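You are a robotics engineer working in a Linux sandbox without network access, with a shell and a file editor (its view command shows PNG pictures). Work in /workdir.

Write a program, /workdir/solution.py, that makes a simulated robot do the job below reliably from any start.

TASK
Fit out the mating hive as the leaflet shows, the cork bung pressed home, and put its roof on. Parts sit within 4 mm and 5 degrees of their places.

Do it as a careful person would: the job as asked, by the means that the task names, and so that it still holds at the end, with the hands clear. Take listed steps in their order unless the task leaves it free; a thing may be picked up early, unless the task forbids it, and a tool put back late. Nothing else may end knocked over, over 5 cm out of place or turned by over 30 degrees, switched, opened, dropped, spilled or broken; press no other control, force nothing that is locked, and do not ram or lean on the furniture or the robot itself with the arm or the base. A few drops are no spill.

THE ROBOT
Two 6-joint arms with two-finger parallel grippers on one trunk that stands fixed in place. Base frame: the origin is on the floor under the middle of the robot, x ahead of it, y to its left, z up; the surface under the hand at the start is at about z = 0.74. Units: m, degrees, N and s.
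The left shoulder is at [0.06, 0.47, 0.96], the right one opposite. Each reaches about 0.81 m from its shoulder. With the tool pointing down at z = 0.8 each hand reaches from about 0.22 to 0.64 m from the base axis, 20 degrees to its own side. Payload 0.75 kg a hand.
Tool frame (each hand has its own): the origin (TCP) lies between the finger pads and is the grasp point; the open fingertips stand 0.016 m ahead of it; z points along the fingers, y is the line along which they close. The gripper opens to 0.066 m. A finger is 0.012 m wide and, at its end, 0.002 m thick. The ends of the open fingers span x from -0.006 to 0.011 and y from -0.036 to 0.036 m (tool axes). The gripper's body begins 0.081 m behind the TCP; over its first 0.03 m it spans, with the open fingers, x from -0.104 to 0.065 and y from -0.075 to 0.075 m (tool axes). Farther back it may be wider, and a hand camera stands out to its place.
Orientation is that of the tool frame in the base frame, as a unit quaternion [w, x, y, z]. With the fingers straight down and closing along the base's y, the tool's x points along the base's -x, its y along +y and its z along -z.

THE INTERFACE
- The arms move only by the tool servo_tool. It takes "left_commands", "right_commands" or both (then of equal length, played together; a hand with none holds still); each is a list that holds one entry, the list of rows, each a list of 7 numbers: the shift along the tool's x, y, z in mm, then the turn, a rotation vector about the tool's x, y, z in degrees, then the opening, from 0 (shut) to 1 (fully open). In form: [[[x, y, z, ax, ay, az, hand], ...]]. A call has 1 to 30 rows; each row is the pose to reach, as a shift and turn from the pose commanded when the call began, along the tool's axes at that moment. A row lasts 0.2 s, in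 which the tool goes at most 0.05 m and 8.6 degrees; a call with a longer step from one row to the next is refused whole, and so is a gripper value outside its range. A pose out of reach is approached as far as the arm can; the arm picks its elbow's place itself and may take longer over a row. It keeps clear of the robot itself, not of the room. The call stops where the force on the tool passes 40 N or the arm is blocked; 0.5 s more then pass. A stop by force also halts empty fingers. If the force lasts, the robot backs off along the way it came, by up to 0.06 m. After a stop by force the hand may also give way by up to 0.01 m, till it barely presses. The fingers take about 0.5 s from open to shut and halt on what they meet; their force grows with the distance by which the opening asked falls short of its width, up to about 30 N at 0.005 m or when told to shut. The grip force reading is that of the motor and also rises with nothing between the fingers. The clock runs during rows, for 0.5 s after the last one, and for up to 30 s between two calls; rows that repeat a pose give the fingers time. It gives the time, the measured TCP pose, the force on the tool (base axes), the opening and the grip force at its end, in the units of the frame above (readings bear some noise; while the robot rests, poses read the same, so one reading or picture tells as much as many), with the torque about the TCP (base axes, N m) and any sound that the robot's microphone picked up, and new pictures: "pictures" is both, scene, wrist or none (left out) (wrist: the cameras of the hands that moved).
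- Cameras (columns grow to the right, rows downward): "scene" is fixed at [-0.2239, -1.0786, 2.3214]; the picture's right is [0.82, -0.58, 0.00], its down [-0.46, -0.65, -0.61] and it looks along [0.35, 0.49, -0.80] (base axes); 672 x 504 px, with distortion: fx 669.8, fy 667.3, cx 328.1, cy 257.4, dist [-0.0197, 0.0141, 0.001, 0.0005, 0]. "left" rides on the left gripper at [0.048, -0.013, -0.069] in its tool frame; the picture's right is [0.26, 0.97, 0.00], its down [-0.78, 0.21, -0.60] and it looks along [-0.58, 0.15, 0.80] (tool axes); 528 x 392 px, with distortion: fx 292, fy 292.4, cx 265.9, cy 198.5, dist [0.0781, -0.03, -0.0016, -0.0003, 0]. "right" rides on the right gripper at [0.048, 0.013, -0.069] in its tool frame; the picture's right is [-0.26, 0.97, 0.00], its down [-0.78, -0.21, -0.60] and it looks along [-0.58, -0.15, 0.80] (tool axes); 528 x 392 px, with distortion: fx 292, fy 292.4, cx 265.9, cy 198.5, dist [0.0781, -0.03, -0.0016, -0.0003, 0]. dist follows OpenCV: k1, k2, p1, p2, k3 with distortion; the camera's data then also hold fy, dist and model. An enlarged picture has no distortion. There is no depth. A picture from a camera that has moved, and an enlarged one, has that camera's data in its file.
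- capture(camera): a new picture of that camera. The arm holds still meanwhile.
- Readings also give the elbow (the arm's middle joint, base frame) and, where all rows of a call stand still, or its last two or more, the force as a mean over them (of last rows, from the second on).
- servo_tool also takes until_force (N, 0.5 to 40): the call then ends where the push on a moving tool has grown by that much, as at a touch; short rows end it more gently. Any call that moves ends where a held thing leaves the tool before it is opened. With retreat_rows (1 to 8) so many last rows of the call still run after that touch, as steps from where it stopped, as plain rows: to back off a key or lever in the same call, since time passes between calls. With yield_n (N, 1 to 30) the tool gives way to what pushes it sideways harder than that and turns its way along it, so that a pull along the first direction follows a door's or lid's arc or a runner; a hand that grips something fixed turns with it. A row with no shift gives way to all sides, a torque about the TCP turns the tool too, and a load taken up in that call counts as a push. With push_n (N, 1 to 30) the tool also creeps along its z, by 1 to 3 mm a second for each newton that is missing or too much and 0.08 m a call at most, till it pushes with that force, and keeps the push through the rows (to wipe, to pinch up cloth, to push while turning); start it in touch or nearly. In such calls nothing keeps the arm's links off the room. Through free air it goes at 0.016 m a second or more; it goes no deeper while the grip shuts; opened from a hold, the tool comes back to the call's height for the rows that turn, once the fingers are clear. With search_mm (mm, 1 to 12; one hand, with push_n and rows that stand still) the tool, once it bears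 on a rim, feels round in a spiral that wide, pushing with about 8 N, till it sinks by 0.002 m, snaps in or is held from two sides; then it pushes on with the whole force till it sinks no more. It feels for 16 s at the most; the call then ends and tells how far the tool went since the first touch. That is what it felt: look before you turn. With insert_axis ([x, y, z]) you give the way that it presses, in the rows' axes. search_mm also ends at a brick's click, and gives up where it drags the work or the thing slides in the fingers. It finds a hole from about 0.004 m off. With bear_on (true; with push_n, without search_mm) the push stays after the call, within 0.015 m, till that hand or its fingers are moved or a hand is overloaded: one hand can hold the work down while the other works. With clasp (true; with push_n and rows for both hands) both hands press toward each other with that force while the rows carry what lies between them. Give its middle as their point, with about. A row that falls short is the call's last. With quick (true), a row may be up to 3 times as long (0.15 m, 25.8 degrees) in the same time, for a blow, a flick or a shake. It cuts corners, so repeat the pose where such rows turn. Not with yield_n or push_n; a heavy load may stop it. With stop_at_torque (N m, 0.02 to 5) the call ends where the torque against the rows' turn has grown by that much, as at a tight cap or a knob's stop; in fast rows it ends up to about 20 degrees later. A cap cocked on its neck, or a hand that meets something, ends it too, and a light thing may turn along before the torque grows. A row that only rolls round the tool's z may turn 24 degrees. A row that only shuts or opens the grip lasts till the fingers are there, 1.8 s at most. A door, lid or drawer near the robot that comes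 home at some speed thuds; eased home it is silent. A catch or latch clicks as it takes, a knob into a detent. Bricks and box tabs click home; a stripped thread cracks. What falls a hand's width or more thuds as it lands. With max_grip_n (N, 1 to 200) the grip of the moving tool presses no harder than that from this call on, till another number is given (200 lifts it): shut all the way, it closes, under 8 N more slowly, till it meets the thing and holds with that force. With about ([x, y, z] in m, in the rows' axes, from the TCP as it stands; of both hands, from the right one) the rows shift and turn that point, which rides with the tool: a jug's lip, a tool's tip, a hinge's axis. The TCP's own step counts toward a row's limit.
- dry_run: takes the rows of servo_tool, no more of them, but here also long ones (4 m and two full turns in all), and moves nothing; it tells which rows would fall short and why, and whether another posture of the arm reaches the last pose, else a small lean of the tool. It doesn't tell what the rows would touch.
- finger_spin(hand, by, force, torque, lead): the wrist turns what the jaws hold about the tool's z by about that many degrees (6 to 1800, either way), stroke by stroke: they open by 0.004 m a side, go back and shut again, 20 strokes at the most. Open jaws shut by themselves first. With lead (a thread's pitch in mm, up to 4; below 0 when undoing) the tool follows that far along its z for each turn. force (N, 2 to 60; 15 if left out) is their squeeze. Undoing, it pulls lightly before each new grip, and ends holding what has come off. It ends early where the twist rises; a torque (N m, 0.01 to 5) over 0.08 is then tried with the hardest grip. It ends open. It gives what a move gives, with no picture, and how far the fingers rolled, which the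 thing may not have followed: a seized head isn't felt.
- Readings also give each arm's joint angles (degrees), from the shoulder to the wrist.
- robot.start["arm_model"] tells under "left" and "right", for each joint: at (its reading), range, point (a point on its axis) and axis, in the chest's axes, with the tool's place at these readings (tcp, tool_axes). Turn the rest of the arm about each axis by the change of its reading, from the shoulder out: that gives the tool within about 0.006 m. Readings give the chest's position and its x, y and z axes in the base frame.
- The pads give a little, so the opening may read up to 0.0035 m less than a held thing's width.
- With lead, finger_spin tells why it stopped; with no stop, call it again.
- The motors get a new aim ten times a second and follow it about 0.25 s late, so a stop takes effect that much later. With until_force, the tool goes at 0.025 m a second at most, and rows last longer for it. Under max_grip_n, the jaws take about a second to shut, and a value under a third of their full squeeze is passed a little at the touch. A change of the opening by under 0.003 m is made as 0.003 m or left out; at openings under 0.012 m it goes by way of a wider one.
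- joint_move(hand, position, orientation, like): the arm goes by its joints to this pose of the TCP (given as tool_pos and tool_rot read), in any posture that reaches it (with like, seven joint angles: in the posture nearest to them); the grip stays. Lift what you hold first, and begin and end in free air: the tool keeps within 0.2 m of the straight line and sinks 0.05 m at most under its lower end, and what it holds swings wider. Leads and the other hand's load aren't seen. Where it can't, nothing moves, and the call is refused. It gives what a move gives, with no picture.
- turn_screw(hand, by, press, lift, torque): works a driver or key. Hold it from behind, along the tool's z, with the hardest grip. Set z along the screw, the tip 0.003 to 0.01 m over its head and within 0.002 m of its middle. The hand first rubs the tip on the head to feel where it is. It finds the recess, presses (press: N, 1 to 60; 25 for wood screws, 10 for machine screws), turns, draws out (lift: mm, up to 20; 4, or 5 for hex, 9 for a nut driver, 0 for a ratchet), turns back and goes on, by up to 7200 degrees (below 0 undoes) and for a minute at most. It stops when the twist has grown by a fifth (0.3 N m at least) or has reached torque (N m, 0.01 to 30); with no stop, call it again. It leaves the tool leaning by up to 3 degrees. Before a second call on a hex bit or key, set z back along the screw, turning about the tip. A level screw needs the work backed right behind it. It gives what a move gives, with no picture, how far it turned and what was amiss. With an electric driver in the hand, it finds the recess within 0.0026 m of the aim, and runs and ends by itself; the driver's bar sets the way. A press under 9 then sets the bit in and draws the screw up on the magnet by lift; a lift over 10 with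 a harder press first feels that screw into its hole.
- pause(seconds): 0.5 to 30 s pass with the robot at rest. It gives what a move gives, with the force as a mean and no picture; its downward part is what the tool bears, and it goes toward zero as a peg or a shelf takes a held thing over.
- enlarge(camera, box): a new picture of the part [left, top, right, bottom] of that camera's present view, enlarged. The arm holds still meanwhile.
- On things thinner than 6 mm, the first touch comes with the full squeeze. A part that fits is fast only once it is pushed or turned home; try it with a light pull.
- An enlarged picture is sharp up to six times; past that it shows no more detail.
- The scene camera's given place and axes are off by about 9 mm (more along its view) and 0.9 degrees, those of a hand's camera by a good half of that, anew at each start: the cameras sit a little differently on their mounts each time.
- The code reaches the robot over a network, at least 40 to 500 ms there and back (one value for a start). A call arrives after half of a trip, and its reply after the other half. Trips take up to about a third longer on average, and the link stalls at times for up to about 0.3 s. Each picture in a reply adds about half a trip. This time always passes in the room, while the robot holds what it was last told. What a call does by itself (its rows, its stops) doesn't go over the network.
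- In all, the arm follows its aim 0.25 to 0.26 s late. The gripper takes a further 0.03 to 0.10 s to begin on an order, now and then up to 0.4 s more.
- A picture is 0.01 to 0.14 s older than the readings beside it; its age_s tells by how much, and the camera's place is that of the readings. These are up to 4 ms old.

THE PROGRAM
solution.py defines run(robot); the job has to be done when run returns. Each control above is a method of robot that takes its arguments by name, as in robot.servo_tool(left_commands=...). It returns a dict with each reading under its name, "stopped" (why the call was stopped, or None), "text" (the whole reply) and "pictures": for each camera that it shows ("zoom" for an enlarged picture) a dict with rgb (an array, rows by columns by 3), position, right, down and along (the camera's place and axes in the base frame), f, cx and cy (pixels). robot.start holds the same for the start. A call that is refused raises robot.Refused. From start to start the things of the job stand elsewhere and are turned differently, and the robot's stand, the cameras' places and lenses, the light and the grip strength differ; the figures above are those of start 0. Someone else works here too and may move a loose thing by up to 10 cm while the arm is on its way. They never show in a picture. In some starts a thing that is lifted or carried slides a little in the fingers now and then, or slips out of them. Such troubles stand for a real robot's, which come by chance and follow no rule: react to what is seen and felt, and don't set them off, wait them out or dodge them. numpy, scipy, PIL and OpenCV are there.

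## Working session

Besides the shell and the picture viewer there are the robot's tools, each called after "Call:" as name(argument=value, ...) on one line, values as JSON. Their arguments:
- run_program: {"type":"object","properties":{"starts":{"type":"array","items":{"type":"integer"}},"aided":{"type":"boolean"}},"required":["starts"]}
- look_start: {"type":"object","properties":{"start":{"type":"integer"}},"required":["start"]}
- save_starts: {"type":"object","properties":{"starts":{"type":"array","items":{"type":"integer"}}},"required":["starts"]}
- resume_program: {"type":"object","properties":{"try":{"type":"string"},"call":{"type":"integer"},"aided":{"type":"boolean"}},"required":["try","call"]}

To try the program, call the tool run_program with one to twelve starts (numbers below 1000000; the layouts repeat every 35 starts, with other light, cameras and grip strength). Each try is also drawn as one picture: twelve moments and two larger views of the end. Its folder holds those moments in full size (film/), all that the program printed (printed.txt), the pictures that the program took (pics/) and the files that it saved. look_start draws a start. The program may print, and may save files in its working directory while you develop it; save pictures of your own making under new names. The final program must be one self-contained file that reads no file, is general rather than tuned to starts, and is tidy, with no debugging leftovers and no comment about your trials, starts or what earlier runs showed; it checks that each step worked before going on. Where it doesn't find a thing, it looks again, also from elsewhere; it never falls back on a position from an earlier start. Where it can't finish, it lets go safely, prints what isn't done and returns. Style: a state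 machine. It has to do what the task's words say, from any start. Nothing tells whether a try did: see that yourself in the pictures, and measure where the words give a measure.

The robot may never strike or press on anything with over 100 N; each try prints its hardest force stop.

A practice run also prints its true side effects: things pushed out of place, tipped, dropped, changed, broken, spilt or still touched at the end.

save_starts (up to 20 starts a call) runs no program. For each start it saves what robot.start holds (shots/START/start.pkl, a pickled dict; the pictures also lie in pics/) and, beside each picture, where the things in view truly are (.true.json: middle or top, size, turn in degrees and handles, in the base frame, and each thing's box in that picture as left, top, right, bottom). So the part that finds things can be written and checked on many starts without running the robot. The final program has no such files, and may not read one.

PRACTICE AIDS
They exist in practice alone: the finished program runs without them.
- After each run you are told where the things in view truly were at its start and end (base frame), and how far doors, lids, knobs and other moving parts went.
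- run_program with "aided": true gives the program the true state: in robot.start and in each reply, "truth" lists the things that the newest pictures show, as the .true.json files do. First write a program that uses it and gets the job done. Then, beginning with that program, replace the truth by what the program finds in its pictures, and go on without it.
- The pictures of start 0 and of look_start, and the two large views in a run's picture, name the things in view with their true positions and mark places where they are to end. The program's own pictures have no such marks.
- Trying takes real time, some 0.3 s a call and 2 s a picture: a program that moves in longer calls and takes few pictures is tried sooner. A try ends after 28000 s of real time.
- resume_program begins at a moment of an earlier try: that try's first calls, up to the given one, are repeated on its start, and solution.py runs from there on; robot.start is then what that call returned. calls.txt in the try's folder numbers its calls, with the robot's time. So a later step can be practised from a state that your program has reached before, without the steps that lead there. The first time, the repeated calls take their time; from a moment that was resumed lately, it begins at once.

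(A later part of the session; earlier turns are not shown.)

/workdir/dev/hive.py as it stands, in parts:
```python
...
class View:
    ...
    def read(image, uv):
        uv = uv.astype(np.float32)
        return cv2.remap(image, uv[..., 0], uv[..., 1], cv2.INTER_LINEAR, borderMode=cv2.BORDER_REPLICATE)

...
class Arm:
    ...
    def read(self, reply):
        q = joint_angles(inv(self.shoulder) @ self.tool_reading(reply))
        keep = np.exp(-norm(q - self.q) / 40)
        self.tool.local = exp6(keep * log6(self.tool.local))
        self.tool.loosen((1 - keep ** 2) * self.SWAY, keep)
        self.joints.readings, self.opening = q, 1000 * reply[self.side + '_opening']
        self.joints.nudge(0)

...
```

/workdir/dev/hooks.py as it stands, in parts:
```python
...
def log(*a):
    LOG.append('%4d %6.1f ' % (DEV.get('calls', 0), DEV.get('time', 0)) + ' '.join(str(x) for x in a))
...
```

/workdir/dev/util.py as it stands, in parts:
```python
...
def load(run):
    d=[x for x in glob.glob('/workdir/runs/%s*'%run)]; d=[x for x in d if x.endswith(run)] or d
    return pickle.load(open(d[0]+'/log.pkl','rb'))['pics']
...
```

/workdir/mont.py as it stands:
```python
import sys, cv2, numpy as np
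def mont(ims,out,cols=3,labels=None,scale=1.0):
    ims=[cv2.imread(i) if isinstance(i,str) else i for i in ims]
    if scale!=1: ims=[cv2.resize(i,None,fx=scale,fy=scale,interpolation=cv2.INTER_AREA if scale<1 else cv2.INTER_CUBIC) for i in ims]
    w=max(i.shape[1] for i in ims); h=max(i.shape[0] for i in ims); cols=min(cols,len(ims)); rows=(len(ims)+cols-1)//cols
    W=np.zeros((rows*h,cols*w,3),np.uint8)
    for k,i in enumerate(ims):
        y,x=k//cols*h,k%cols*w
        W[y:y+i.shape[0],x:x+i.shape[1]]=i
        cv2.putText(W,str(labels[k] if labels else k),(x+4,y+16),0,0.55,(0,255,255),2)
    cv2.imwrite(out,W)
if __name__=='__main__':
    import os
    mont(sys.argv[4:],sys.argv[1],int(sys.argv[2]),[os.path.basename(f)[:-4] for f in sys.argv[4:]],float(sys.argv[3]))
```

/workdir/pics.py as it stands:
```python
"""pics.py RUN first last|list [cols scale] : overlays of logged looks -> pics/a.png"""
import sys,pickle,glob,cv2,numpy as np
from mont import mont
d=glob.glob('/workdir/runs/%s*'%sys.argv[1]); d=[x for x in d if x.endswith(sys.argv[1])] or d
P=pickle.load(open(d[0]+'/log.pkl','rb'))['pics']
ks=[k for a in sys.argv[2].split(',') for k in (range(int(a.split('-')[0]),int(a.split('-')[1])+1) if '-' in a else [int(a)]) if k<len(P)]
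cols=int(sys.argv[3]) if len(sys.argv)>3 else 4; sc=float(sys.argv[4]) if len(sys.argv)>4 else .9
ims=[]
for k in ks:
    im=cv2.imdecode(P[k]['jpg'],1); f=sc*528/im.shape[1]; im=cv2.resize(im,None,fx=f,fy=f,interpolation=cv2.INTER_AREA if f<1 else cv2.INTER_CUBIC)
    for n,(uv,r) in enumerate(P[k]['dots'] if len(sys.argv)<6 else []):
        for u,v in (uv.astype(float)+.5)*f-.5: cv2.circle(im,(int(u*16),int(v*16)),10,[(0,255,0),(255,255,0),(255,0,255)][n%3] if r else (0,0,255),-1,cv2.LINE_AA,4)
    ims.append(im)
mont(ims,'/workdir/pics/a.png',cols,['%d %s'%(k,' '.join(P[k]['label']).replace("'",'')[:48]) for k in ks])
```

```bash
cd /workdir && sed -n 1,400p runs/018_start157/log.txt | grep -E "pic|FOUND|calib" | cut -c1-190 | head -90
```

```text
   4    8.4 calibrate right True ['0.88/1', '0.88/2', '0.88/5'] [-2.2  0.9  5.3 -0.2 -0.2  0.1] 
   8   27.3 calibrate left True ['0.79/1', '0.79/2', '0.79/5'] [-0.7 -1.1  6.1  0.1 -0.1 -0.3] 
  10   27.3   pic 1 left try stand 0.79 0.73 [398.8 253.5 807.8]
  10   27.3 FOUND stand [387.6 261.7 740. ] vs truth [-5.5  4.7  0.2] tilt 0/0
  11   27.3   pic 3 left try crown board 0.91 0.77 [542.  495.7 752.3]
  11   27.3 FOUND crown board [541.1 495.7 740. ] vs truth [-0.9  1.8 -0.1] tilt 0/0
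  12   27.3   pic 5 left try cork 0.66 0.61 [525.3 142.9 752. ]
  12   27.3 FOUND cork [525.3 142.3 740. ] vs truth [-9.7  1.3 -0.2] tilt 0/0
  15   45.5   pic 6 left stand True 0.57/4 0.57/2 len 2481 moved [-0.5  6.  -1.   0.2  0.1  0. ] vs truth [-4.9  3.1  0.2] tilt 0/0
  15   45.5   pic 6 left crown board True 0.60/1 0.60/0 len 701 moved [ 0.3  0.  -0.4 -0.1 -0.   0. ] vs truth [-4.9  4.6 -0.1] tilt 0/0
  16   45.5   pic 7 left try box 0.78 0.68 [539.4 -56.4 803.1]
  16   45.5 FOUND box [535.3 -71.2 739.9] vs truth [-4.7  3.4  0.1] tilt 0/0
  17   45.5   pic 9 left try feeder 0.75 0.65 [ 321.8 -155.8  759.2]
  17   45.5 FOUND feeder [ 320.7 -154.2  739.9] vs truth [-5.5  4.6 -0.1] tilt 0/1
  20   65.0   pic 10 right box False 0.36/21 0.36/21 len 1835 moved [0. 0. 0. 0. 0. 0.] vs truth [-6.1  3.8  0.1] tilt 0/0
  20   65.0   pic 10 right feeder True 0.52/8 0.52/6 len 915 moved [ 32.1 -12.3   3.8  -0.1  -1.8  -2.7] vs truth [-1.7  4.2 -0.1] tilt 0/1
  21   65.0   pic 11 right try roof 1.03 0.77 [ 557.2 -282.9  767.6]
  21   65.0 FOUND roof [ 556.1 -285.4  740.2] vs truth [-25.3  28.8   0.2] tilt 0/2
  23   65.0   pic 13 right try slide 0.81 0.66 [ 298.5 -359.5  772.9]
  23   65.0 FOUND slide [ 271.5 -359.3  741. ] vs truth [-0.2 31.5 10.7] tilt 52/23
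  24   65.0   pic 15 right try cage 0.88 0.76 [ 436.8 -488.2  773.1]
  24   65.0 FOUND cage [ 438.8 -486.7  740. ] vs truth [-25.7  31.9   0.5] tilt 0/1
  25   65.0   pic 17 right try float 0.76 0.73 [ 283.  -463.6  759.9]
  25   65.0 FOUND float [ 283.6 -463.4  740. ] vs truth [-25.3  33.4   0. ] tilt 0/1
  28   87.7   pic 18 right feeder False 0.09/6 0.23/11 len 822 moved [0. 0. 0. 0. 0. 0.] vs truth [ 2.9 -5.  -0.4] tilt 0/1
  28   87.7   pic 18 right roof True 0.51/32 0.71/11 len 1405 moved [12.7  7.5 -2.5 -0.2 -0.5  0.7] vs truth [-33.7  22.9   0.2] tilt 0/1
  29   87.7   pic 19 right try box 0.77 0.67 [511.9 -38.5 810.5]
  29   87.7 FOUND box [508.2 -51.2 740.2] vs truth [-30.5  22.9   0.5] tilt 0/1
  30   87.7   pic 21 right try float 0.74 0.71 [ 329.5 -267.4  761.8]
  30   87.7 FOUND float [ 330.  -267.2  740.1] vs truth [-30.8  21.8   0.1] tilt 0/0
  37  117.5   pic 22 left stand True 0.55/3 0.55/2 len 1784 moved [ 3.6  0.9  1.4  0.2 -0.5 -0.2] vs truth [ 1.3 -7.4  0.5] tilt 0/0
  37  117.5   pic 22 left crown board True 0.71/4 0.71/3 len 1000 moved [ 0.5 -0.  -1.6  0.2 -0.2  0. ] vs truth [-0.3 -6.  -0.4] tilt 0/0
  40  124.8   pic 23 left stand True 0.60/3 0.60/0 len 1910 moved [ 1.4  0.2  0.4 -0.  -0.1 -0. ] vs truth [ 0.3 -6.9  0.6] tilt 0/0
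  43  131.4   pic 24 right roof True 0.55/12 0.68/8 len 1518 moved [-14.   -5.5   3.8  -0.7   0.3  -0.3] vs truth [-17.6  29.3  -0. ] tilt 0/1
  44  131.4   pic 25 right try feeder 0.79 0.69 [ 308.5 -131.5  770.8]
  44  131.4 FOUND feeder [ 313.2 -134.4  740.2] vs truth [-12.7  24.6   0.2] tilt 0/0
  47  139.3   pic 26 right box True 0.61/25 0.62/4 len 2373 moved [-6.7  5.9 -1.3  0.4  0.3 -0.3] vs truth [-26.3  29.8   0.4] tilt 0/0
  47  139.3   pic 26 right feeder True 0.53/15 0.66/5 len 1049 moved [-10.7   2.2   0.3   0.2   0.1   0.1] vs truth [-24.7  24.8   0.3] tilt 0/0
  47  139.3   pic 26 right roof True 0.59/11 0.69/4 len 1127 moved [ 7.6  3.3 -0.5  0.3 -0.2  0.2] vs truth [-20.1  30.2  -0.5] tilt 0/0
  56  166.3   pic 27 left crown board True 0.69/1 0.69/1 len 1229 moved [ 0.5 -0.1 -0.8  0.1 -0.   0. ] vs truth [-1.9 -6.6 -0.4] tilt 0/0
  59  172.2   pic 28 left box False 0.05/5 0.06/3 len 3324 moved [0. 0. 0. 0. 0. 0.] vs truth [-25.7  30.4   0.4] tilt 0/0
  62  181.0   pic 29 right roof True 0.76/34 0.76/17 len 883 moved [-12.6  -5.2   3.6  -0.2   0.6  -0.7] vs truth [-10.3  36.1   0.1] tilt 0/0
  65  189.5   pic 30 right roof True 0.75/10 0.75/5 len 1226 moved [ 4.2  0.5 -2.  -0.1 -0.2  0.2] vs truth [-11.1  34.2  -0.1] tilt 0/0
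  71  205.8   pic 31 left stand True 0.56/2 0.56/1 len 1965 moved [ 0.4  0.4  0.3  0.1 -0.2 -0. ] vs truth [  1.5 -10.2   0.6] tilt 0/0
  71  205.8   pic 31 left crown board True 0.70/1 0.70/1 len 860 moved [-0.2  0.3 -0.2  0.1  0.  -0.1] vs truth [-2.  -7.9 -0.4] tilt 0/0
  74  212.5   pic 32 left stand True 0.66/1 0.66/1 len 1202 moved [-0.3 -0.6  0.1 -0.   0.1  0. ] vs truth [  1.4 -10.    0.6] tilt 0/0
  77  221.1   pic 33 right feeder True 0.70/6 0.70/1 len 248 moved [ 4.9 -0.1  0.2 -0.  -0.3 -0.1] vs truth [-20.9  26.6   0.2] tilt 0/0
  77  221.1   pic 33 right roof True 0.72/6 0.72/2 len 1184 moved [ 2.1 -0.  -1.6 -0.  -0.3 -0.1] vs truth [-13.1  34.7  -0.3] tilt 0/0
  78  221.1   pic 34 right try block 0.66 0.63 [ 330.4 -370.6  758.5]
  78  221.1 FOUND block [ 330.2 -370.8  740.1] vs truth [-9.7 26.1  0.6] tilt 0/0
  81  230.4   pic 35 right block True 0.43/0 0.42/0 len 788 moved [ 0.2  0.1 -0.   0.  -0.  -0. ] vs truth [-9.7 26.2  0.6] tilt 0/0
  81  230.4   pic 35 right feeder True 0.57/3 0.64/1 len 1466 moved [ 0.4 -2.7  0.2 -0.   0.1  0.3] vs truth [-18.1  24.8   0.2] tilt 0/0
  81  230.4   pic 35 right roof True 0.65/3 0.65/2 len 1507 moved [ 0.1  0.2 -1.  -0.1 -0.1  0. ] vs truth [-12.8  35.   -0.5] tilt 0/0
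  82  230.4   pic 36 right try box 0.75 0.64 [521.9 -27.3 804.7]
  82  230.4 FOUND box [518.3 -41.7 739.9] vs truth [-22.1  32.8   0.2] tilt 0/0
  85  238.6   pic 37 left feeder False 0.07/5 0.20/16 len 749 moved [0. 0. 0. 0. 0. 0.] vs truth [-17.8  25.3   0.3] tilt 0/0
  85  238.6   pic 37 left crown board True 0.70/1 0.70/0 len 498 moved [-0.8 -0.5  0.6 -0.   0.1 -0. ] vs truth [-1.3 -8.1 -0.4] tilt 0/0
  86  238.6   pic 38 left try stand 0.86 0.69 [395.8 246.  803.4]
  86  238.6 FOUND stand [395.8 246.  740.1] vs truth [  2.6 -10.7   0.4] tilt 0/0
  90  256.7   pic 39 left stand True 0.62/0 0.62/0 len 1949 moved [ 0.4 -0.1  0.2  0.  -0.1 -0. ] vs truth [  2.6 -10.8   0.4] tilt 0/0
  90  256.7   pic 39 left crown board True 0.61/4 0.61/0 len 633 moved [ 0.1  0.7 -1.1  0.1 -0.1 -0.1] vs truth [-1.5 -8.  -0.5] tilt 0/0
  95  272.3   pic 40 right block None len 0 moved [0. 0. 0. 0. 0. 0.] vs truth [-9.5 26.5  0.6] tilt 0/0
  95  272.3   pic 40 right roof True 0.67/22 0.66/4 len 858 moved [-3.3 -5.   5.  -0.5  0.5  0.1] vs truth [-11.6  36.7  -0.3] tilt 0/0
 100  287.6   pic 41 left stand True 0.62/2 0.62/2 len 1585 moved [ 0.1 -0.5 -0.1 -0.1 -0.1  0. ] vs truth [  3.1 -10.9   0.4] tilt 0/0
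 100  287.6   pic 41 left crown board True 0.67/1 0.67/0 len 1112 moved [-0.1 -0.1 -0.2  0.  -0.   0. ] vs truth [-1.1 -8.3 -0.5] tilt 0/0
 103  293.8   pic 42 left box False 0.07/1 0.08/1 len 4678 moved [0. 0. 0. 0. 0. 0.] vs truth [-21.7  34.5   0.3] tilt 0/0
 103  293.8   pic 42 left stand True 0.62/1 0.62/0 len 2543 moved [ 0.  -0.2  0.2 -0.   0.  -0. ] vs truth [  3.  -11.    0.5] tilt 0/0
 103  293.8   pic 42 left crown board True 0.63/3 0.63/0 len 811 moved [-0.5  0.6 -0.4  0.  -0.  -0.1] vs truth [-1.1 -8.3 -0.5] tilt 0/0
 104  293.8   pic 43 left try box 0.76 0.66 [551.5 -68.8 805.3]
 104  293.8 FOUND box [547.6 -83.5 740. ] vs truth [ 7.4 -8.8  0.2] tilt 0/0
 105  293.8   pic 45 left try feeder 0.73 0.62 [ 335.8 -170.3  761. ]
 105  293.8 FOUND feeder [ 335.8 -169.6  740. ] vs truth [  9.6 -10.8  -0. ] tilt 0/1
 109  328.6   pic 46 right box False 0.01/4 0.09/16 len 2002 moved [0. 0. 0. 0. 0. 0.] vs truth [ 7.3 -8.5  0.2] tilt 0/0
 113  339.4   pic 47 left box True 0.66/1 0.66/1 len 3913 moved [-1.3  3.6  3.7  0.2  0.1 -0.2] vs truth [ 7.6 -9.8  0.3] tilt 0/0
 116  364.6   pic 48 right box False 0.04/2 0.09/13 len 1811 moved [0. 0. 0. 0. 0. 0.] vs truth [ 7.6 -9.8  0.3] tilt 0/0
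 121  373.7   pic 49 left box True 0.66/0 0.66/0 len 3977 moved [-0.7  0.9  0.1 -0.   0.  -0.1] vs truth [ 7.8 -9.3  0.3] tilt 0/0
 124  397.3   pic 50 right box False 0.10/20 0.17/22 len 1884 moved [0. 0. 0. 0. 0. 0.] vs truth [ 7.8 -9.3  0.3] tilt 0/0
 129  406.4   pic 51 left box True 0.67/0 0.67/0 len 3969 moved [-0.3  0.9  0.5  0.1 -0.  -0.2] vs truth [ 7.7 -9.1  0.2] tilt 0/0
 132  425.3   pic 52 right box False 0.16/21 0.19/19 len 1803 moved [0. 0. 0. 0. 0. 0.] vs truth [ 7.7 -9.1  0.2] tilt 0/0
 137  434.1   pic 53 left box True 0.66/0 0.66/0 len 3981 moved [-0.2  0.1 -0.1 -0.  -0.  -0.1] vs truth [ 7.6 -9.   0.3] tilt 0/0
 140  456.0   pic 54 right box False 0.11/15 0.18/15 len 1861 moved [0. 0. 0. 0. 0. 0.] vs truth [ 7.6 -9.   0.3] tilt 0/0
 145  465.1   pic 55 left box True 0.66/0 0.66/0 len 3981 moved [-0.2 -0.   0.   0.  -0.  -0.1] vs truth [ 7.7 -8.9  0.2] tilt 0/0
 148  483.6   pic 56 right box False 0.15/14 0.20/18 len 1928 moved [0. 0. 0. 0. 0. 0.] vs truth [ 7.7 -8.9  0.2] tilt 0/0
 153  492.4   pic 57 left box True 0.66/0 0.66/0 len 3969 moved [ 0.1  0.4  0.2  0.1  0.  -0.2] vs truth [ 7.5 -8.9  0.2] tilt 0/0
 156  516.5   pic 58 right box False 0.17/14 0.20/17 len 1864 moved [0. 0. 0. 0. 0. 0.] vs truth [ 7.5 -8.9  0.2] tilt 0/0
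 161  525.6   pic 59 left box True 0.67/0 0.67/0 len 3945 moved [-0.1 -0.5 -0.4 -0.1  0.  -0.1] vs truth [ 7.6 -8.7  0.3] tilt 0/0
 164  548.8   pic 60 right box False 0.21/17 0.27/18 len 1969 moved [0. 0. 0. 0. 0. 0.] vs truth [ 7.6 -8.7  0.3] tilt 0/0
 169  558.0   pic 61 left box True 0.67/0 0.67/0 len 3933 moved [ 0.  -0.2 -0.3 -0.1 -0.  -0.1] vs truth [ 7.6 -8.9  0.3] tilt 0/0
 172  580.5   pic 62 right box False 0.22/15 0.28/17 len 1889 moved [0. 0. 0. 0. 0. 0.] vs truth [ 7.6 -8.9  0.3] tilt 0/0
 177  589.6   pic 63 left box True 0.67/0 0.67/0 len 3953 moved [-0.5 -0.   0.4  0.1  0.  -0. ] vs truth [ 7.7 -8.9  0.2] tilt 0/0
```

```bash
cd /workdir && cat dev/truth.py; cat dev/t_read4.py | head -70; python3 pics.py 018_start157 10,18,26,46 2 0.9
```

```text
NAMES={'hive box':'box','frame stand':'stand','syrup feeder':'feeder','feeder float':'float','entrance slide':'slide','crown board':'crown board','queen cage':'cage','hive roof':'roof','cork bung':'cork','slotted block':'block','comb frame':'frame','queen excluder':'excluder'}
CENTRE={'box':(0,-15,65.25),'stand':(0,0,62.25),'feeder':(0,0,22),'float':(0,0,18),'slide':(0,-13,42),'crown board':(0,0,11.9),'cage':(0,0,33.5),'roof':(0,0,31),'cork':(0,0,10.8),'block':(0,0,17.5),'frame':(0,0,-50.15),'excluder':(0,0,-54.5)}
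def true_pose(t):
    n=NAMES[t['name']]; tilt=t['tilt']
    if n=='slide' and tilt==90: tilt=-90
    return shift(*np.array(t['centre'])*1000)@turn('z',t['yaw'])@turn('x',tilt if tilt and abs(tilt)>20 else 0)@shift(*-np.array(CENTRE[n],float))
from util import *
from scipy.optimize import least_squares
for n in (70,71,73,75,80,81):
    d='/workdir/runs/015_start%d'%n; s=pickle.load(open(f'/workdir/shots/{n}/start.pkl','rb'))
    P=pickle.load(open(d+'/log.pkl','rb'))['pics']; D={0:[],1:[]}
    for p,nx in zip(P,P[1:]):
        if not(p['fits'] and nx['fits']) or nx['call']!=p['call']+1: continue
        a,b=p['fits'][-1],nx['fits'][-1]
        if a['camera']==b['camera']: continue
        i=int(b['camera']=='right'); A,B=(joint_frames(f['arms'][i][0])[-1] for f in(a,b))
        if norm(B[:3,3]-A[:3,3])>0: D[i].append((B[:3,3]-A[:3,3],A[:3,:3]))
    for i,L in D.items():
        side=('left','right')[i]; w,x,y,z=s[side+'_tool_rot']; T=pose(1000*np.array(s[side+'_tool_pos']),Rotation.from_quat([x,y,z,w]).as_matrix()); M=inv(T)@camera_reading(s['pictures'][side])
        y=np.concatenate([l[0] for l in L]); X=np.vstack([np.c_[np.eye(3),l[1]] for l in L]); c=least_squares(lambda c:np.r_[X@c-y,.05*c,3*(c[:3]+T[:3,:3]@c[3:])],np.zeros(6),loss='soft_l1',f_scale=.3).x
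        m=s['arm_model'][side]
        print(n,side[0],'start mount',M[:3,3],'-> true',M[:3,3]+c[3:],'base',c[:3],'shoulder',1000*(np.array(s['chest position'])+m['point'][1]),'chest',1000*np.array(s['chest position']))
print(s['arm_model']['left'])
```

View /workdir/pics/a.png

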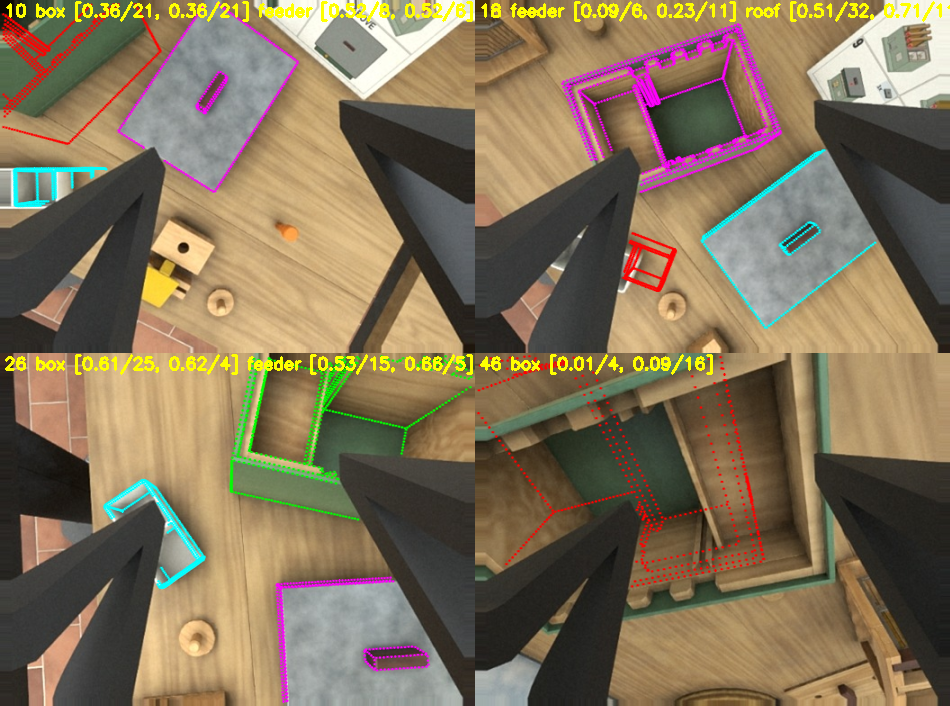

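```bash
cd /workdir && cat src/c_vision.py
```

```text
# ----------------------------------------------------------------------------------------- vision

Match = namedtuple('Match', 'pose score evidence information pull')
Outline = namedtuple('Outline', 'pixels normals lengths scale jacobian')


class View:
    """One picture, free of distortion. Poses given to it are in its camera's frame."""

    def __init__(self, rgb, focal=1.0, centre=(0, 0)):
        self.rgb, self.focal, self.centre = rgb, focal, np.array(centre)
        self.size = np.array(rgb.shape[1::-1])
        log = np.log(cv2.GaussianBlur(rgb.astype(np.float32), (0, 0), 0.8) + 25)
        self.tones = np.dstack([log.mean(2), 1.2 * (log[..., 0] - log[..., 1]), 0.8 * (log[..., 1] - log[..., 2])])
        soft = cv2.GaussianBlur(self.tones, (0, 0), 0.8)
        self.slopes = cv2.Sobel(soft, -1, 1, 0) / 8, cv2.Sobel(soft, -1, 0, 1) / 8
        self.faint = 0.004 + 1.5 * float(np.median(norm(np.dstack(self.slopes), axis=2)))
        self._half = self._bins = None

    @classmethod
    def of(cls, picture):
        rgb, f, cx, cy = picture['rgb'], picture['f'], picture['cx'], picture['cy']
        if 'dist' in picture:
            lens, ideal = (np.array([[f, 0, cx], [0, fy, cy], [0, 0, 1]]) for fy in (picture['fy'], f))
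            maps = cv2.initUndistortRectifyMap(lens, np.array(picture['dist'], float), None, ideal, rgb.shape[1::-1], cv2.CV_32FC1)
            rgb = cv2.remap(rgb, *maps, cv2.INTER_CUBIC, borderMode=cv2.BORDER_REPLICATE)
        return cls(rgb, f, (cx, cy))

    def half(self):
        if self._half is None:
            w, h = self.size // 2
            small = cv2.resize(self.rgb[:2 * h, :2 * w].astype(np.float32), (w, h), interpolation=cv2.INTER_AREA)
            self._half = View(small, self.focal / 2, (self.centre - 0.5) / 2)
        return self._half

    def wood(self):
        """The tones of the bench."""
        tones = self.tones[::4, ::4].reshape(-1, 3)
        woody = (np.abs(tones[:, 1:] - (0.23, 0.26)) < (0.15, 0.11)).all(1)
        return np.median(tones[woody] if woody.mean() > 0.05 else tones, axis=0)

    def painted(self, points, paint):
        """How well the picture bears out a paint at these points; above 0.1 it does. A pale paint may show as glare."""
        uv = self.pixels(points)[None]
        like = likeness(self.read(self.tones, uv) - self.wood(), paint) + 0.27 * (paint == 'wood')
        glare = 0.25 if paint in ('wood', 'zinc', 'white') else 0
        return np.maximum(like, np.where(self.read(self.rgb, uv).max(2) > 248, glare, -1)).mean()

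    def pixels(self, points):
        return self.centre + self.focal * points[..., :2] / np.maximum(points[..., 2:], 1)

    def shows(self, points, border=3):
        uv = self.pixels(points)
        return (points[..., 2] > 20) & (uv > border).all(-1) & (uv < self.size - 1 - border).all(-1)

    @staticmethod
    def read(image, uv):
        uv = uv.astype(np.float32)
        return cv2.remap(image, uv[..., 0], uv[..., 1], cv2.INTER_LINEAR, borderMode=cv2.BORDER_REPLICATE)

    def edginess(self, across, along):
        """Near 1 on a clear edge of the wanted direction, about 0 on texture, below 0 on one that crosses it."""
        across, along = norm(across, axis=-1), norm(along, axis=-1)
        return (across - along) / (np.hypot(across, along) + self.faint)

    def bins(self):
        if self._bins is None:
            gx, gy = self.slopes
            turns = [(float(np.cos(a)), float(np.sin(a))) for a in np.arange(8) * np.pi / 8]
            self._bins = [cv2.GaussianBlur(self.edginess(c * gx + s * gy, c * gy - s * gx), (0, 0), 0.6) for c, s in turns]
        return self._bins

    def samples(self, shape, M, bodies):
        index = shape.showing(inv(M)[:3, 3])
        points = apply(M, shape.points[index])
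        inside = self.shows(points)
        return index[inside][~hidden(points[inside], np.zeros(3), bodies)]

    def outline(self, shape, M, index):
        """The samples in the picture, and how far each moves across its edge for a twist of the shape."""
        points, run = apply(M, shape.points[index]), shape.tangents[index] @ M[:3, :3].T
        depth = np.maximum(points[:, 2:], 1)
        flat = run[:, :2] - points[:, :2] * run[:, 2:] / depth
        stretch, scale = norm(flat, axis=1) + 1e-9, self.focal / depth[:, 0]
        normals = np.c_[-flat[:, 1], flat[:, 0]] / stretch[:, None]
        push = np.c_[normals, -(normals * points[:, :2] / depth).sum(1)] @ M[:3, :3] * scale[:, None]
        return Outline(self.pixels(points), normals, stretch * scale * shape.lengths[index], scale,
                       np.c_[push, np.cross(shape.points[index], push)])

    def nearest_edges(self, line, width, low, high):
        """For each sample, the offset along its normal of the likeliest edge between the bounds, and how clear that is."""
        steps = np.arange(-int(2 * width) - 3, int(2 * width) + 4)
        across = line.pixels[:, None] + steps[:, None] * line.normals[:, None]
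        along = (line.normals[:, ::-1] * (1, -1))[:, None]
        profile = sum(self.read(self.tones, across + k * along) for k in (-1.5, 0, 1.5)) / 3
        slope = norm(profile[:, 2:] - profile[:, :-2], axis=2) / 2
        mid = slope[:, 1:-1]
        clear = ((mid >= slope[:, 2:]) & (mid > slope[:, :-2])) * mid / (mid + 2 * self.faint)
        clear *= (steps[2:-2] > low[:, None]) & (steps[2:-2] < high[:, None])
        best, row = (clear * np.exp(-0.5 * (steps[2:-2] / width) ** 2)).argmax(1), np.arange(len(mid))
        a, b, c = (slope[row, best + k] for k in range(3))
        return steps[best + 2] + np.clip(0.5 * (a - c) / (a - 2 * b + c - 1e-9), -0.5, 0.5), clear[row, best]

    def support(self, line):
        """The picture's edginess at each sample."""
        slack = np.maximum(0.5, 0.25 * line.scale)[:, None, None] * np.array([-1, 0, 1])[:, None]
        gx, gy = (self.read(g, line.pixels[:, None] + slack * line.normals[:, None]) for g in self.slopes)
        c, s = line.normals.T[..., None, None]
        return self.edginess(c * gx + s * gy, c * gy - s * gx).max(1)

    def refine(self, shape, M, expected, covariance, bodies, widths):
        """Pull the shape onto the picture's edges, held back by what is known of its pose."""
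        prior = np.linalg.inv(covariance)
        for k, width in enumerate(widths):
            if k % 3 == 0:
                index = self.samples(shape, M, bodies)
                if len(index) < 10:
                    return None
            line = self.outline(shape, M, index)
            width = max(width, 0.45 * np.median(line.scale))
            lengths, low, high = claims(line)
            offset, clear = self.nearest_edges(line, width, low - 0.3 * width, high + 0.3 * width)
            trust = clear * lengths / np.maximum(12, 10 * line.scale) / (0.1 + (0.15 * line.scale) ** 2)
            J, drift, step = line.jacobian, log6(inv(expected) @ M), np.zeros(6)
            for _ in range(4):
                weight = trust / (1 + (2 * (offset - J @ step) / width) ** 2) ** 2
                information, pull = J.T @ (J * weight[:, None]), J.T @ (weight * offset)
                step = np.linalg.solve(information + prior, pull - prior @ drift)
            M = M @ exp6(step)
        line = self.outline(shape, M, index)
        lengths, support = claims(line)[0], self.support(line)
        return Match(M, np.average(support, weights=lengths), lengths @ (support - 0.25), information, pull - information @ step)

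    def sweep(self, line, reach):
        """The outline's mean edginess for every shift of up to reach pixels."""
        size = 2 * reach + 1
        every = slice(None, None, 1 + len(line.pixels) // 240)
        direction = np.round(np.arctan2(line.normals[every, 1], line.normals[every, 0]) * 8 / np.pi).astype(int) % 8
        corner = np.round(line.pixels[every]).astype(int)
        padded = [cv2.copyMakeBorder(b, reach, reach, reach, reach, cv2.BORDER_CONSTANT) for b in self.bins()]
        total = np.zeros((size, size), np.float32)
        for k, (u, v), length in zip(direction, corner, line.lengths[every].tolist()):
            total += length * padded[k][v:v + size, u:u + size]
        return total / line.lengths[every].sum()

    def match(self, shape, M, covariance, bodies):
        """The best match of a shape that is expected at M with this covariance, or None.

        Shifts across the picture are swept; the two widest of the other directions are sampled."""
        index = self.samples(shape, M, bodies)
        if len(index) < 10:
            return None
        middle = shape.points[index].mean(0)
        x, y, z = apply(M, middle)[0]
        lens = self.focal / z * np.array([[1, 0, -x / z], [0, 1, -y / z]]) @ M[:3, :3]
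        lens = np.c_[lens, np.cross(middle, lens)]
        blur = lens @ covariance @ lens.T + np.eye(2)
        root = square_root(covariance - covariance @ lens.T @ np.linalg.solve(blur, lens @ covariance))
        line = self.outline(shape, M, index)
        _, sizes, modes = np.linalg.svd(line.jacobian @ root / np.sqrt(len(index)), False)
        reach, view, coarse = 3 * np.sqrt(np.linalg.eigvalsh(blur)[1]), self, 1
        while max(reach, 5 * sizes[0]) > 25 * coarse and shape.radius * view.focal > 60 * z:
            view, coarse = view.half(), 2 * coarse
        n = int(min(reach / coarse, 120)) + 1
        moves = coarse * np.stack(grid(*[np.arange(-n, n + 1)] * 2)[::-1], 1)
        costs, starts = moves @ np.linalg.inv(blur), []
        counts = np.minimum(sizes[:2] / coarse * 1.2, (7, 3)).astype(int)
        for draw in np.stack(grid(*[np.arange(-c, c + 1) * 2.6 / (c + 0.5) for c in counts]), 1):
            trial = M @ exp6(root @ modes[:2].T @ draw)
            inside = index[view.shows(apply(trial, shape.points[index]), 0)]
            if 2 * len(inside) > len(index):
                merit = view.sweep(view.outline(shape, trial, inside), n)
                merit = merit - 0.005 * ((costs * moves).sum(1).reshape(merit.shape) + draw @ draw)
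                starts += [(merit.flat[k], trial @ exp6(covariance @ lens.T @ costs[k])) for k in peaks(merit, 2)]
        starts.sort(key=lambda start: -start[0])
        widths = np.geomspace(np.clip(min(sizes[0], max(sizes[2], coarse)) + 1.5 * coarse, 2.5, 9), 1.5, 6)
        found = [self.refine(shape, start, M, covariance, bodies, widths) for _, start in starts[:4]]
        found = [m._replace(evidence=m.evidence / claims(line)[0].sum()) for m in found if m]
        return max(found, key=lambda m: m.evidence - 0.004 * surprise(M, m.pose, covariance), default=None)


def likeness(tint, paint):
    """How much more a colour, given as its difference from the bench's, is like the paint than the bench is."""
    own = np.array(TINTS[paint], np.float32)
    scale = np.float32([0.35, 1, 1]) / np.float32(0.11 + 0.2 * norm(own[1:]))
    like, bench = (np.exp(-0.5 * ((scale * (colour - own)) ** 2).sum(-1)) for colour in (tint, 0))
    return (like - bench) * (0.4 if paint == 'wood' else 1)


def claims(line):
    """Edges that run side by side compete for what the picture shows.

    For each sample: its share of its length, and how far its claim reaches to either side."""
    near = cKDTree(line.pixels).query(line.pixels, min(14, len(line.pixels)))[1]
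    offsets, normals = line.pixels[near] - line.pixels[:, None], line.normals[:, None]
    across, along = (offsets * normals).sum(2), (offsets * normals[..., ::-1] * (1, -1)).sum(2)
    reach = (line.lengths[near] + line.lengths[:, None]) / 2
    overlap = np.clip(reach - np.abs(along), 0, np.minimum(line.lengths[near], line.lengths[:, None])) / line.lengths[:, None]
    overlap *= np.abs((line.normals[near] * normals).sum(2)) > 0.9
    crowd = (overlap * np.exp(-0.5 * (across / 1.8) ** 2)).sum(1)
    low, high = (np.where((overlap > 0.25) & (side * across > 1), np.abs(across), 99).min(1) * side / 2 for side in (-1, 1))
    return line.lengths / np.maximum(crowd, 1), low, high


def square_root(covariance):
    values, vectors = np.linalg.eigh(covariance)
    return vectors * np.sqrt(np.maximum(values, 0))


def peaks(image, count):
    """Flat indices of the highest local maxima."""
    image = image.astype(np.float32)
    tops = np.flatnonzero(image >= cv2.dilate(image, np.ones((5, 5), np.uint8)))
    return tops[np.argsort(-image.ravel()[tops])[:count]]


def surprise(expected, found, covariance):
    twist = log6(inv(expected) @ found)
    return twist @ np.linalg.solve(covariance, twist)
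```

```bash
cd /workdir/dev && cat util.py && cat > t_doubt.py <<'E'
from util import *
import glob,re
for d in sorted(glob.glob('/workdir/runs/018_*')):
    P=pickle.load(open(d+'/log.pkl','rb'))['pics']; L=open(d+'/log.txt').read().splitlines()
    end=int(next(l for l in L if 'PLAN' in l).split()[0]); out=[]
    for k,p in enumerate(P):
        for f in p['fits']:
            v=np.sqrt(np.trace(f['doubt'][:3,:3]))
            if v>9 and f['result'] is not None: out.append('%s%s:%s%.0f%s'%('' if p['call']<=end else '*',f['camera'][0],f['name'][:4],v,'' if f['result'] else '!'))
    print(d[-3:],end,' '.join(out))
E
python3 t_doubt.py
```

```text
import sys,pickle,time; sys.path[:0]=['/workdir','/workdir/dev']
from hive import *
from mont import mont
np.set_printoptions(precision=2,suppress=True,linewidth=170)
NAMES={'hive box':'box','frame stand':'stand','syrup feeder':'feeder','feeder float':'float','entrance slide':'slide','crown board':'crown board','queen cage':'cage','hive roof':'roof','cork bung':'cork','slotted block':'block','comb frame':'frame','queen excluder':'excluder'}
def draw(view,shape,M,bodies=(),im=None,col=(0,255,0),k=1):
    if im is None: im=cv2.resize(np.ascontiguousarray(view.rgb[...,::-1]).astype(np.uint8),None,fx=k,fy=k,interpolation=cv2.INTER_CUBIC)
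    idx=view.samples(shape,M,bodies)
    for u,v in (view.pixels(apply(M,shape.points[idx]))+.5)*k-.5: cv2.circle(im,(int(u*16),int(v*16)),12,col,-1,cv2.LINE_AA,4)
    return im
exec(open('/workdir/dev/truth.py').read())
import glob
def load(run):
    d=[x for x in glob.glob('/workdir/runs/%s*'%run)]; d=[x for x in d if x.endswith(run)] or d
    return pickle.load(open(d[0]+'/log.pkl','rb'))['pics']
def view_of(p): return View(cv2.imdecode(p['jpg'],1)[...,::-1].copy(),p['focal'],p['centre'])
def crop(im,k,u,v,w,h): return im[int(v*k):int((v+h)*k),int(u*k):int((u+w)*k)]
140 33 r:box11
142 33 *l:feed11
143 36 r:feed11
144 64 r:box11
147 30 *l:box11
148 33 r:box12
152 54 r:box9
153 34 r:box11 *l:feed12!
155 49 r:box27!
156 65 r:stan10!
157 105 r:box27! r:feed28 *r:box10! *r:box11! *r:box12! *r:box13! *r:box14! *r:box14! *r:box15! *r:box16! *r:box17! *r:box17! *r:box18! *r:box18! *r:box19! *r:box20! *r:box20! *r:box21! *r:box21! *r:box22! *r:box22! *r:box23! *r:box23! *r:box24! *r:box24!
159 33 
```

```bash
cd /workdir && cat sm.py; cat lg.sh ll.sh; for s in 140 142 143 144 147 148 152 153 155 156 159; do echo "== $s"; grep RELEASED runs/018_start$s/log.txt | grep TRUE | sed 's/.*RELEASED //; s/off.*TRUE//' | awk '{printf "%s | ", $0}' | sed 's/  */ /g; s/tilt/t/g; s/yaw/y/g; s/\[ /[/g; s/ \]/]/g'; echo; done
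```

```text
#!/usr/bin/env python3
"""sm.py 015 [starts] : compact summary of each start's log"""
import sys,glob,re,numpy as np
for d in sorted(glob.glob('/workdir/runs/%s_start*'%sys.argv[1]),key=lambda d:int(d.split('start')[-1])):
    n=d.split('start')[-1]
    if len(sys.argv)>2 and n not in sys.argv[2:]: continue
    out=[];fails=0
    for l in open(d+'/log.txt'):
        c=l[:4].strip()
        if ' gate ' in l and 'False' in l: fails+=1
        m=re.search(r'RELEASED (\S+).*? off \[(.*?)\](?: TRUE \[(.*?)\] tilt (\S+) yaw (\S+))?',l)
        if m:
            o=np.array(m[2].split(),float); s=m[1][:4]+('*%d'%fails if fails else ''); fails=0
            t=np.array(m[3].split(),float) if m[3] else None
            if np.linalg.norm(o[:3])>2.5 or np.linalg.norm(o[3:])>2.5 or t is not None and np.linalg.norm(t)>2.5: s+='@%s(%.1f,%.0fd|%s)'%(c,np.linalg.norm(o[:3]),np.linalg.norm(o[3:]),'%.1f'%np.linalg.norm(t) if t is not None else '')
            out.append(s)
        m=re.search(r'== (recover|give_up|shelve) (.*)',l)
        if m: out.append('<%s %s%s>'%(c,m[1][0].upper()+' '+m[2][:60].strip(),'*%d'%fails if fails else '')); fails=0
        if 'Traceback' in l: out.append('CRASH')
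        if 'STOPPED' in l or 'TEXT' in l and 'snap' not in l: out.append('[%s %s]'%(c,l[12:70].strip()))
    res=[]
    for o in out:
        k=re.sub(r'\d+','',o)
        if res and res[-1][0]==k and (o[0]=='<' or res[-1][2]>2): res[-1][2]+=1
        elif res and res[-1][0]==k: res[-1][1]+=' '+o; res[-1][2]+=1
        else: res.append([k,o,1])
    print(n+':',' '.join(r[1]+(' x%d'%r[2] if r[2]>3 or r[2]>1 and r[1][0]=='<' else '') for r in res))
#!/bin/bash
# lg.sh RUN [from to] : key events
grep -v "^ *[0-9]* *[0-9.]*   \(  settle\|  swing\|  jaws\|pic\)" runs/$1/log.txt | grep -v "STAGE None\|== reach\|== grasp\|== carry\|== release" | awk -v a=${2:-0} -v b=${3:-99999} '$1>=a && $1<=b' | uniq | cut -c1-${W:-170}
#!/bin/bash
awk -v a=$2 -v b=$3 '$1>=a && $1<=b' runs/$1/log.txt | cut -c1-${W:-170}
== 140
feeder [0.4 0.5 1.] t 0 y -0 | float [1.4 0.2 0.6] t 0 y 76 | float [0.3 0.2 0.6] t 0 y -47 | excluder [0.8 -0.2 0.3] t 0 y 0 | frame [-0.3 -0.4 1.] t 0 y 0 | frame [0.7 -0.7 1.] t 0 y 0 | frame [0.6 -0.9 1.] t 0 y 0 | slide [0.5 -1.3 0.] t 4 y 0 | slide [1.3 -0.6 0.7] t 2 y -0 | crown board [-0.8 0.6 0.9] t 0 y -0 | crown board [0.8 1. 0.7] t 0 y -0 (2.0s) | cork [0.2 -0.4 1.6] t 1 y 36 | cage [1.5 -0.5 -0.1] t 0 y -12 | roof [-0.2 1. 0.2] t 0 y 0 | 
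== 142
feeder [0.1 1.7 0.9] t 0 y 0 | float [-0.4 0. 0.5] t 0 y -84 (2.1s) | float [-1.6 -0.1 0.8] t 0 y 58 | excluder [-1.4 1.3 0.3] t 0 y 0 | frame [-0.5 0.4 1.] t 0 y 1 | frame [-0.6 1.5 1.] t 0 y 1 | frame [-1.5 0.6 1.] t 0 y 0 (2.0s) | frame [-0.7 0.5 1.] t 0 y 1 | frame [1.5 0.7 1.] t 0 y 0 | slide [-0. -0.3 1.] t 1 y -0 | slide [-0.4 -0.3 0.7] t 2 y 0 | crown board [-0.6 1.9 0.8] t 0 y -0 | crown board [0.5 -0. 0.7] t 0 y 0 | cork [-0.2 -0.2 0.5] t 0 y -38 | cage [0.3 0.4 -0.1] t 0 y -41 (2.1s) | roof [1.5 -1. 0.2] t 0 y 0 | 
== 143
feeder [-0.9 0.7 0.9] t 0 y -1 | float [-0. 0.4 0.7] t 0 y 80 (2.3s) | float [0.2 -0.5 0.7] t 0 y 70 (2.2s) | excluder [0.5 -0.8 0.3] t 0 y -0 | frame [0.5 0.4 1.] t 0 y -0 | frame [-0.5 0.6 1.] t 0 y -0 | frame [-0.5 0.8 1.] t 0 y -0 | slide [-0.4 -0.3 0.7] t 2 y -0 | crown board [0.5 -0. 0.7] t 0 y -1 | cork [-0.4 -0.7 0.7] t 0 y -47 | cage [0.2 0.6 -0.] t 0 y 49 | roof [-1.5 0.1 0.2] t 0 y -0 | 
== 144
feeder [-0.8 0.2 0.9] t 0 y 1 | float [2. 0.4 0.8] t 0 y 8 | float [0.7 0.1 0.7] t 0 y 88 | excluder [-0. -1. 0.3] t 0 y 0 | frame [0. 1. 1.] t 0 y 0 (2.0s) | frame [0. 1. 1.] t 0 y 0 | frame [1. 0. 1.] t 0 y 0 | slide [-1. -0.3 1.] t 2 y -0 | slide [1. -0.8 0.7] t 2 y 0 | crown board [2. 1.5 0.8] t 0 y -0 | crown board [-1. 1. 0.7] t 0 y 0 | cork [-1.1 -0.5 0.6] t 0 y -81 | cage [-0.3 -0.2 0.] t 0 y -43 | roof [-0. -1. 0.2] t 0 y 0 | 
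== 147
feeder [0.5 0.1 0.9] t 0 y -0 | float [0.8 0.2 0.7] t 0 y 16 | float [-0.9 -1.2 0.8] t 0 y -76 | excluder [0.4 -1.3 0.3] t 0 y 0 | frame [0. -0.2 1.] t 0 y 0 (2.2s) | frame [0. -0. 1.] t 0 y 0 | frame [-0.5 -1.1 1.] t 0 y 0 | slide [0.1 -0.4 1.] t 1 y 0 | slide [0.3 -1. 0.7] t 2 y 0 | crown board [1.5 -1.1 0.8] t 0 y 0 | crown board [1.1 -0.3 0.7] t 0 y 0 | cork [0.7 -0.3 0.5] t 0 y -89 | cage [0.7 -1.8 0.] t 0 y 57 | roof [0.6 -1.6 0.2] t 0 y 0 | 
== 148
feeder [0.2 1.2 1.] t 0 y -0 | float [-1.1 0.9 0.7] t 0 y 25 | float [-1.2 1.7 0.7] t 0 y -46 (2.3s) | excluder [-0.3 1.4 0.4] t 0 y -0 (2.0s) | frame [0.7 0.8 1.] t 0 y -0 | frame [0.7 1.2 1.] t 0 y 1 | frame [0.7 1.6 1.] t 0 y -0 | slide [-1.8 -0.6 0.8] t 2 y -0 | crown board [-0.2 -1. 0.8] t 0 y -0 (2.1s) | cork [0.5 0.5 1.7] t 0 y 80 | cage [1. 2.4 0.] t 0 y 56 | roof [-0.2 -1. 0.3] t 0 y -0 | 
== 152
feeder [-0.7 -0.9 0.9] t 0 y 0 (2.4s) | float [0.3 -0.2 0.4] t 0 y -34 | float [-1.7 0.8 0.8] t 0 y -7 | excluder [-0.2 0.7 0.3] t 0 y 0 | frame [-1.4 1.4 1.] t 0 y 0 | frame [0.3 -0.2 1.] t 0 y 0 | frame [0.3 1.3 1.] t 0 y 0 | slide [-0.4 -0.4 0.7] t 1 y 0 | crown board [-0.3 1.1 0.7] t 0 y 0 | cork [0. 0.1 0.6] t 0 y -9 | cage [2.9 1. -0.8] t 0 y 18 | roof [-1.3 1.2 0.2] t 0 y 0 | 
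== 153
feeder [-0.7 -1.5 1.] t 0 y -0 (2.3s) | float [-1.7 -0.4 0.7] t 0 y -52 | float [-0.9 -0.7 0.6] t 0 y -76 (2.2s) | excluder [1. 0.1 0.3] t 0 y -0 | frame [0.3 -0.9 1.] t 0 y 0 (2.0s) | frame [0.7 -1.1 1.] t 0 y 0 | frame [0.3 0.8 1.] t 0 y -0 | frame [1.4 -0.3 1.] t 0 y 0 | slide [1. -1.3 -0.] t 4 y 0 | slide [-0.7 -0.9 0.7] t 1 y 0 | crown board [-0.2 1.3 0.7] t 0 y 0 | cork [-0.3 -0.1 0.6] t 0 y 0 (2.3s) | cage [-0.7 -0.6 0.1] t 0 y -45 | roof [-0.3 0.3 0.2] t 0 y 0 | 
== 155
feeder [1.2 -1.1 1.] t 0 y 0 | float [-0.5 -1.5 0.7] t 0 y 38 | float [1.6 -0.8 0.7] t 0 y 23 (2.7s) | excluder [-1.1 -1. 0.4] t 0 y -0 | frame [-0.6 -0.8 1.] t 0 y -0 | frame [-0.2 -0.6 1.] t 0 y -0 | frame [2. -1.4 1.] t 0 y -0 | slide [-1. -1.3 0.] t 4 y 0 | slide [0.5 -1.6 0.7] t 2 y -0 | crown board [1.3 -0.5 0.7] t 0 y -0 | cork [0.3 -0. 0.7] t 0 y -33 | cage [0.3 -0.4 0.2] t 0 y -44 | roof [1.3 -0.5 0.2] t 0 y 0 | 
== 156
feeder [-1. 0.4 0.9] t 0 y 0 | float [-1.9 -1.9 0.5] t 0 y -34 | float [-1.1 -0.9 0.5] t 0 y -35 | excluder [-0.9 -1.4 0.3] t 0 y -0 | frame [-0.2 -1.6 1.] t 0 y -0 | frame [-0.8 -1. 1.] t 0 y -0 (2.1s) | frame [0.3 -0.8 1.] t 0 y 0 | slide [1. -1.3 0.] t 3 y 0 | slide [-0.8 -0.9 0.8] t 2 y 0 | crown board [-1. 2. 0.9] t 0 y -0 | crown board [-0.1 0.1 0.7] t 0 y 0 | cork [-0.5 0.7 1.3] t 1 y 76 | cage [-1.3 0.2 -0.3] t 0 y 81 | roof [-1. -1. 0.2] t 0 y -0 | 
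== 159
feeder [0.1 0.7 1.] t 0 y 0 | float [1.2 0.5 0.7] t 0 y 86 | float [0.8 0.3 0.7] t 0 y 6 | excluder [-0.5 -1.8 0.3] t 0 y 0 | frame [0.5 -0.6 1.] t 0 y 0 | frame [0.4 -1.4 1.] t 0 y 0 | frame [0.4 -2.2 1.] t 0 y 1 | slide [-0. -1.3 -0.] t 4 y -0 | slide [0.5 -1.3 0.8] t 2 y -0 | crown board [0.5 -1. 0.7] t 0 y -0 | cork [0.1 0.9 0.8] t 0 y 57 | cage [0.6 1. -0.] t 0 y -71 | roof [0.5 -0. 0.2] t 0 y 0 | 
```

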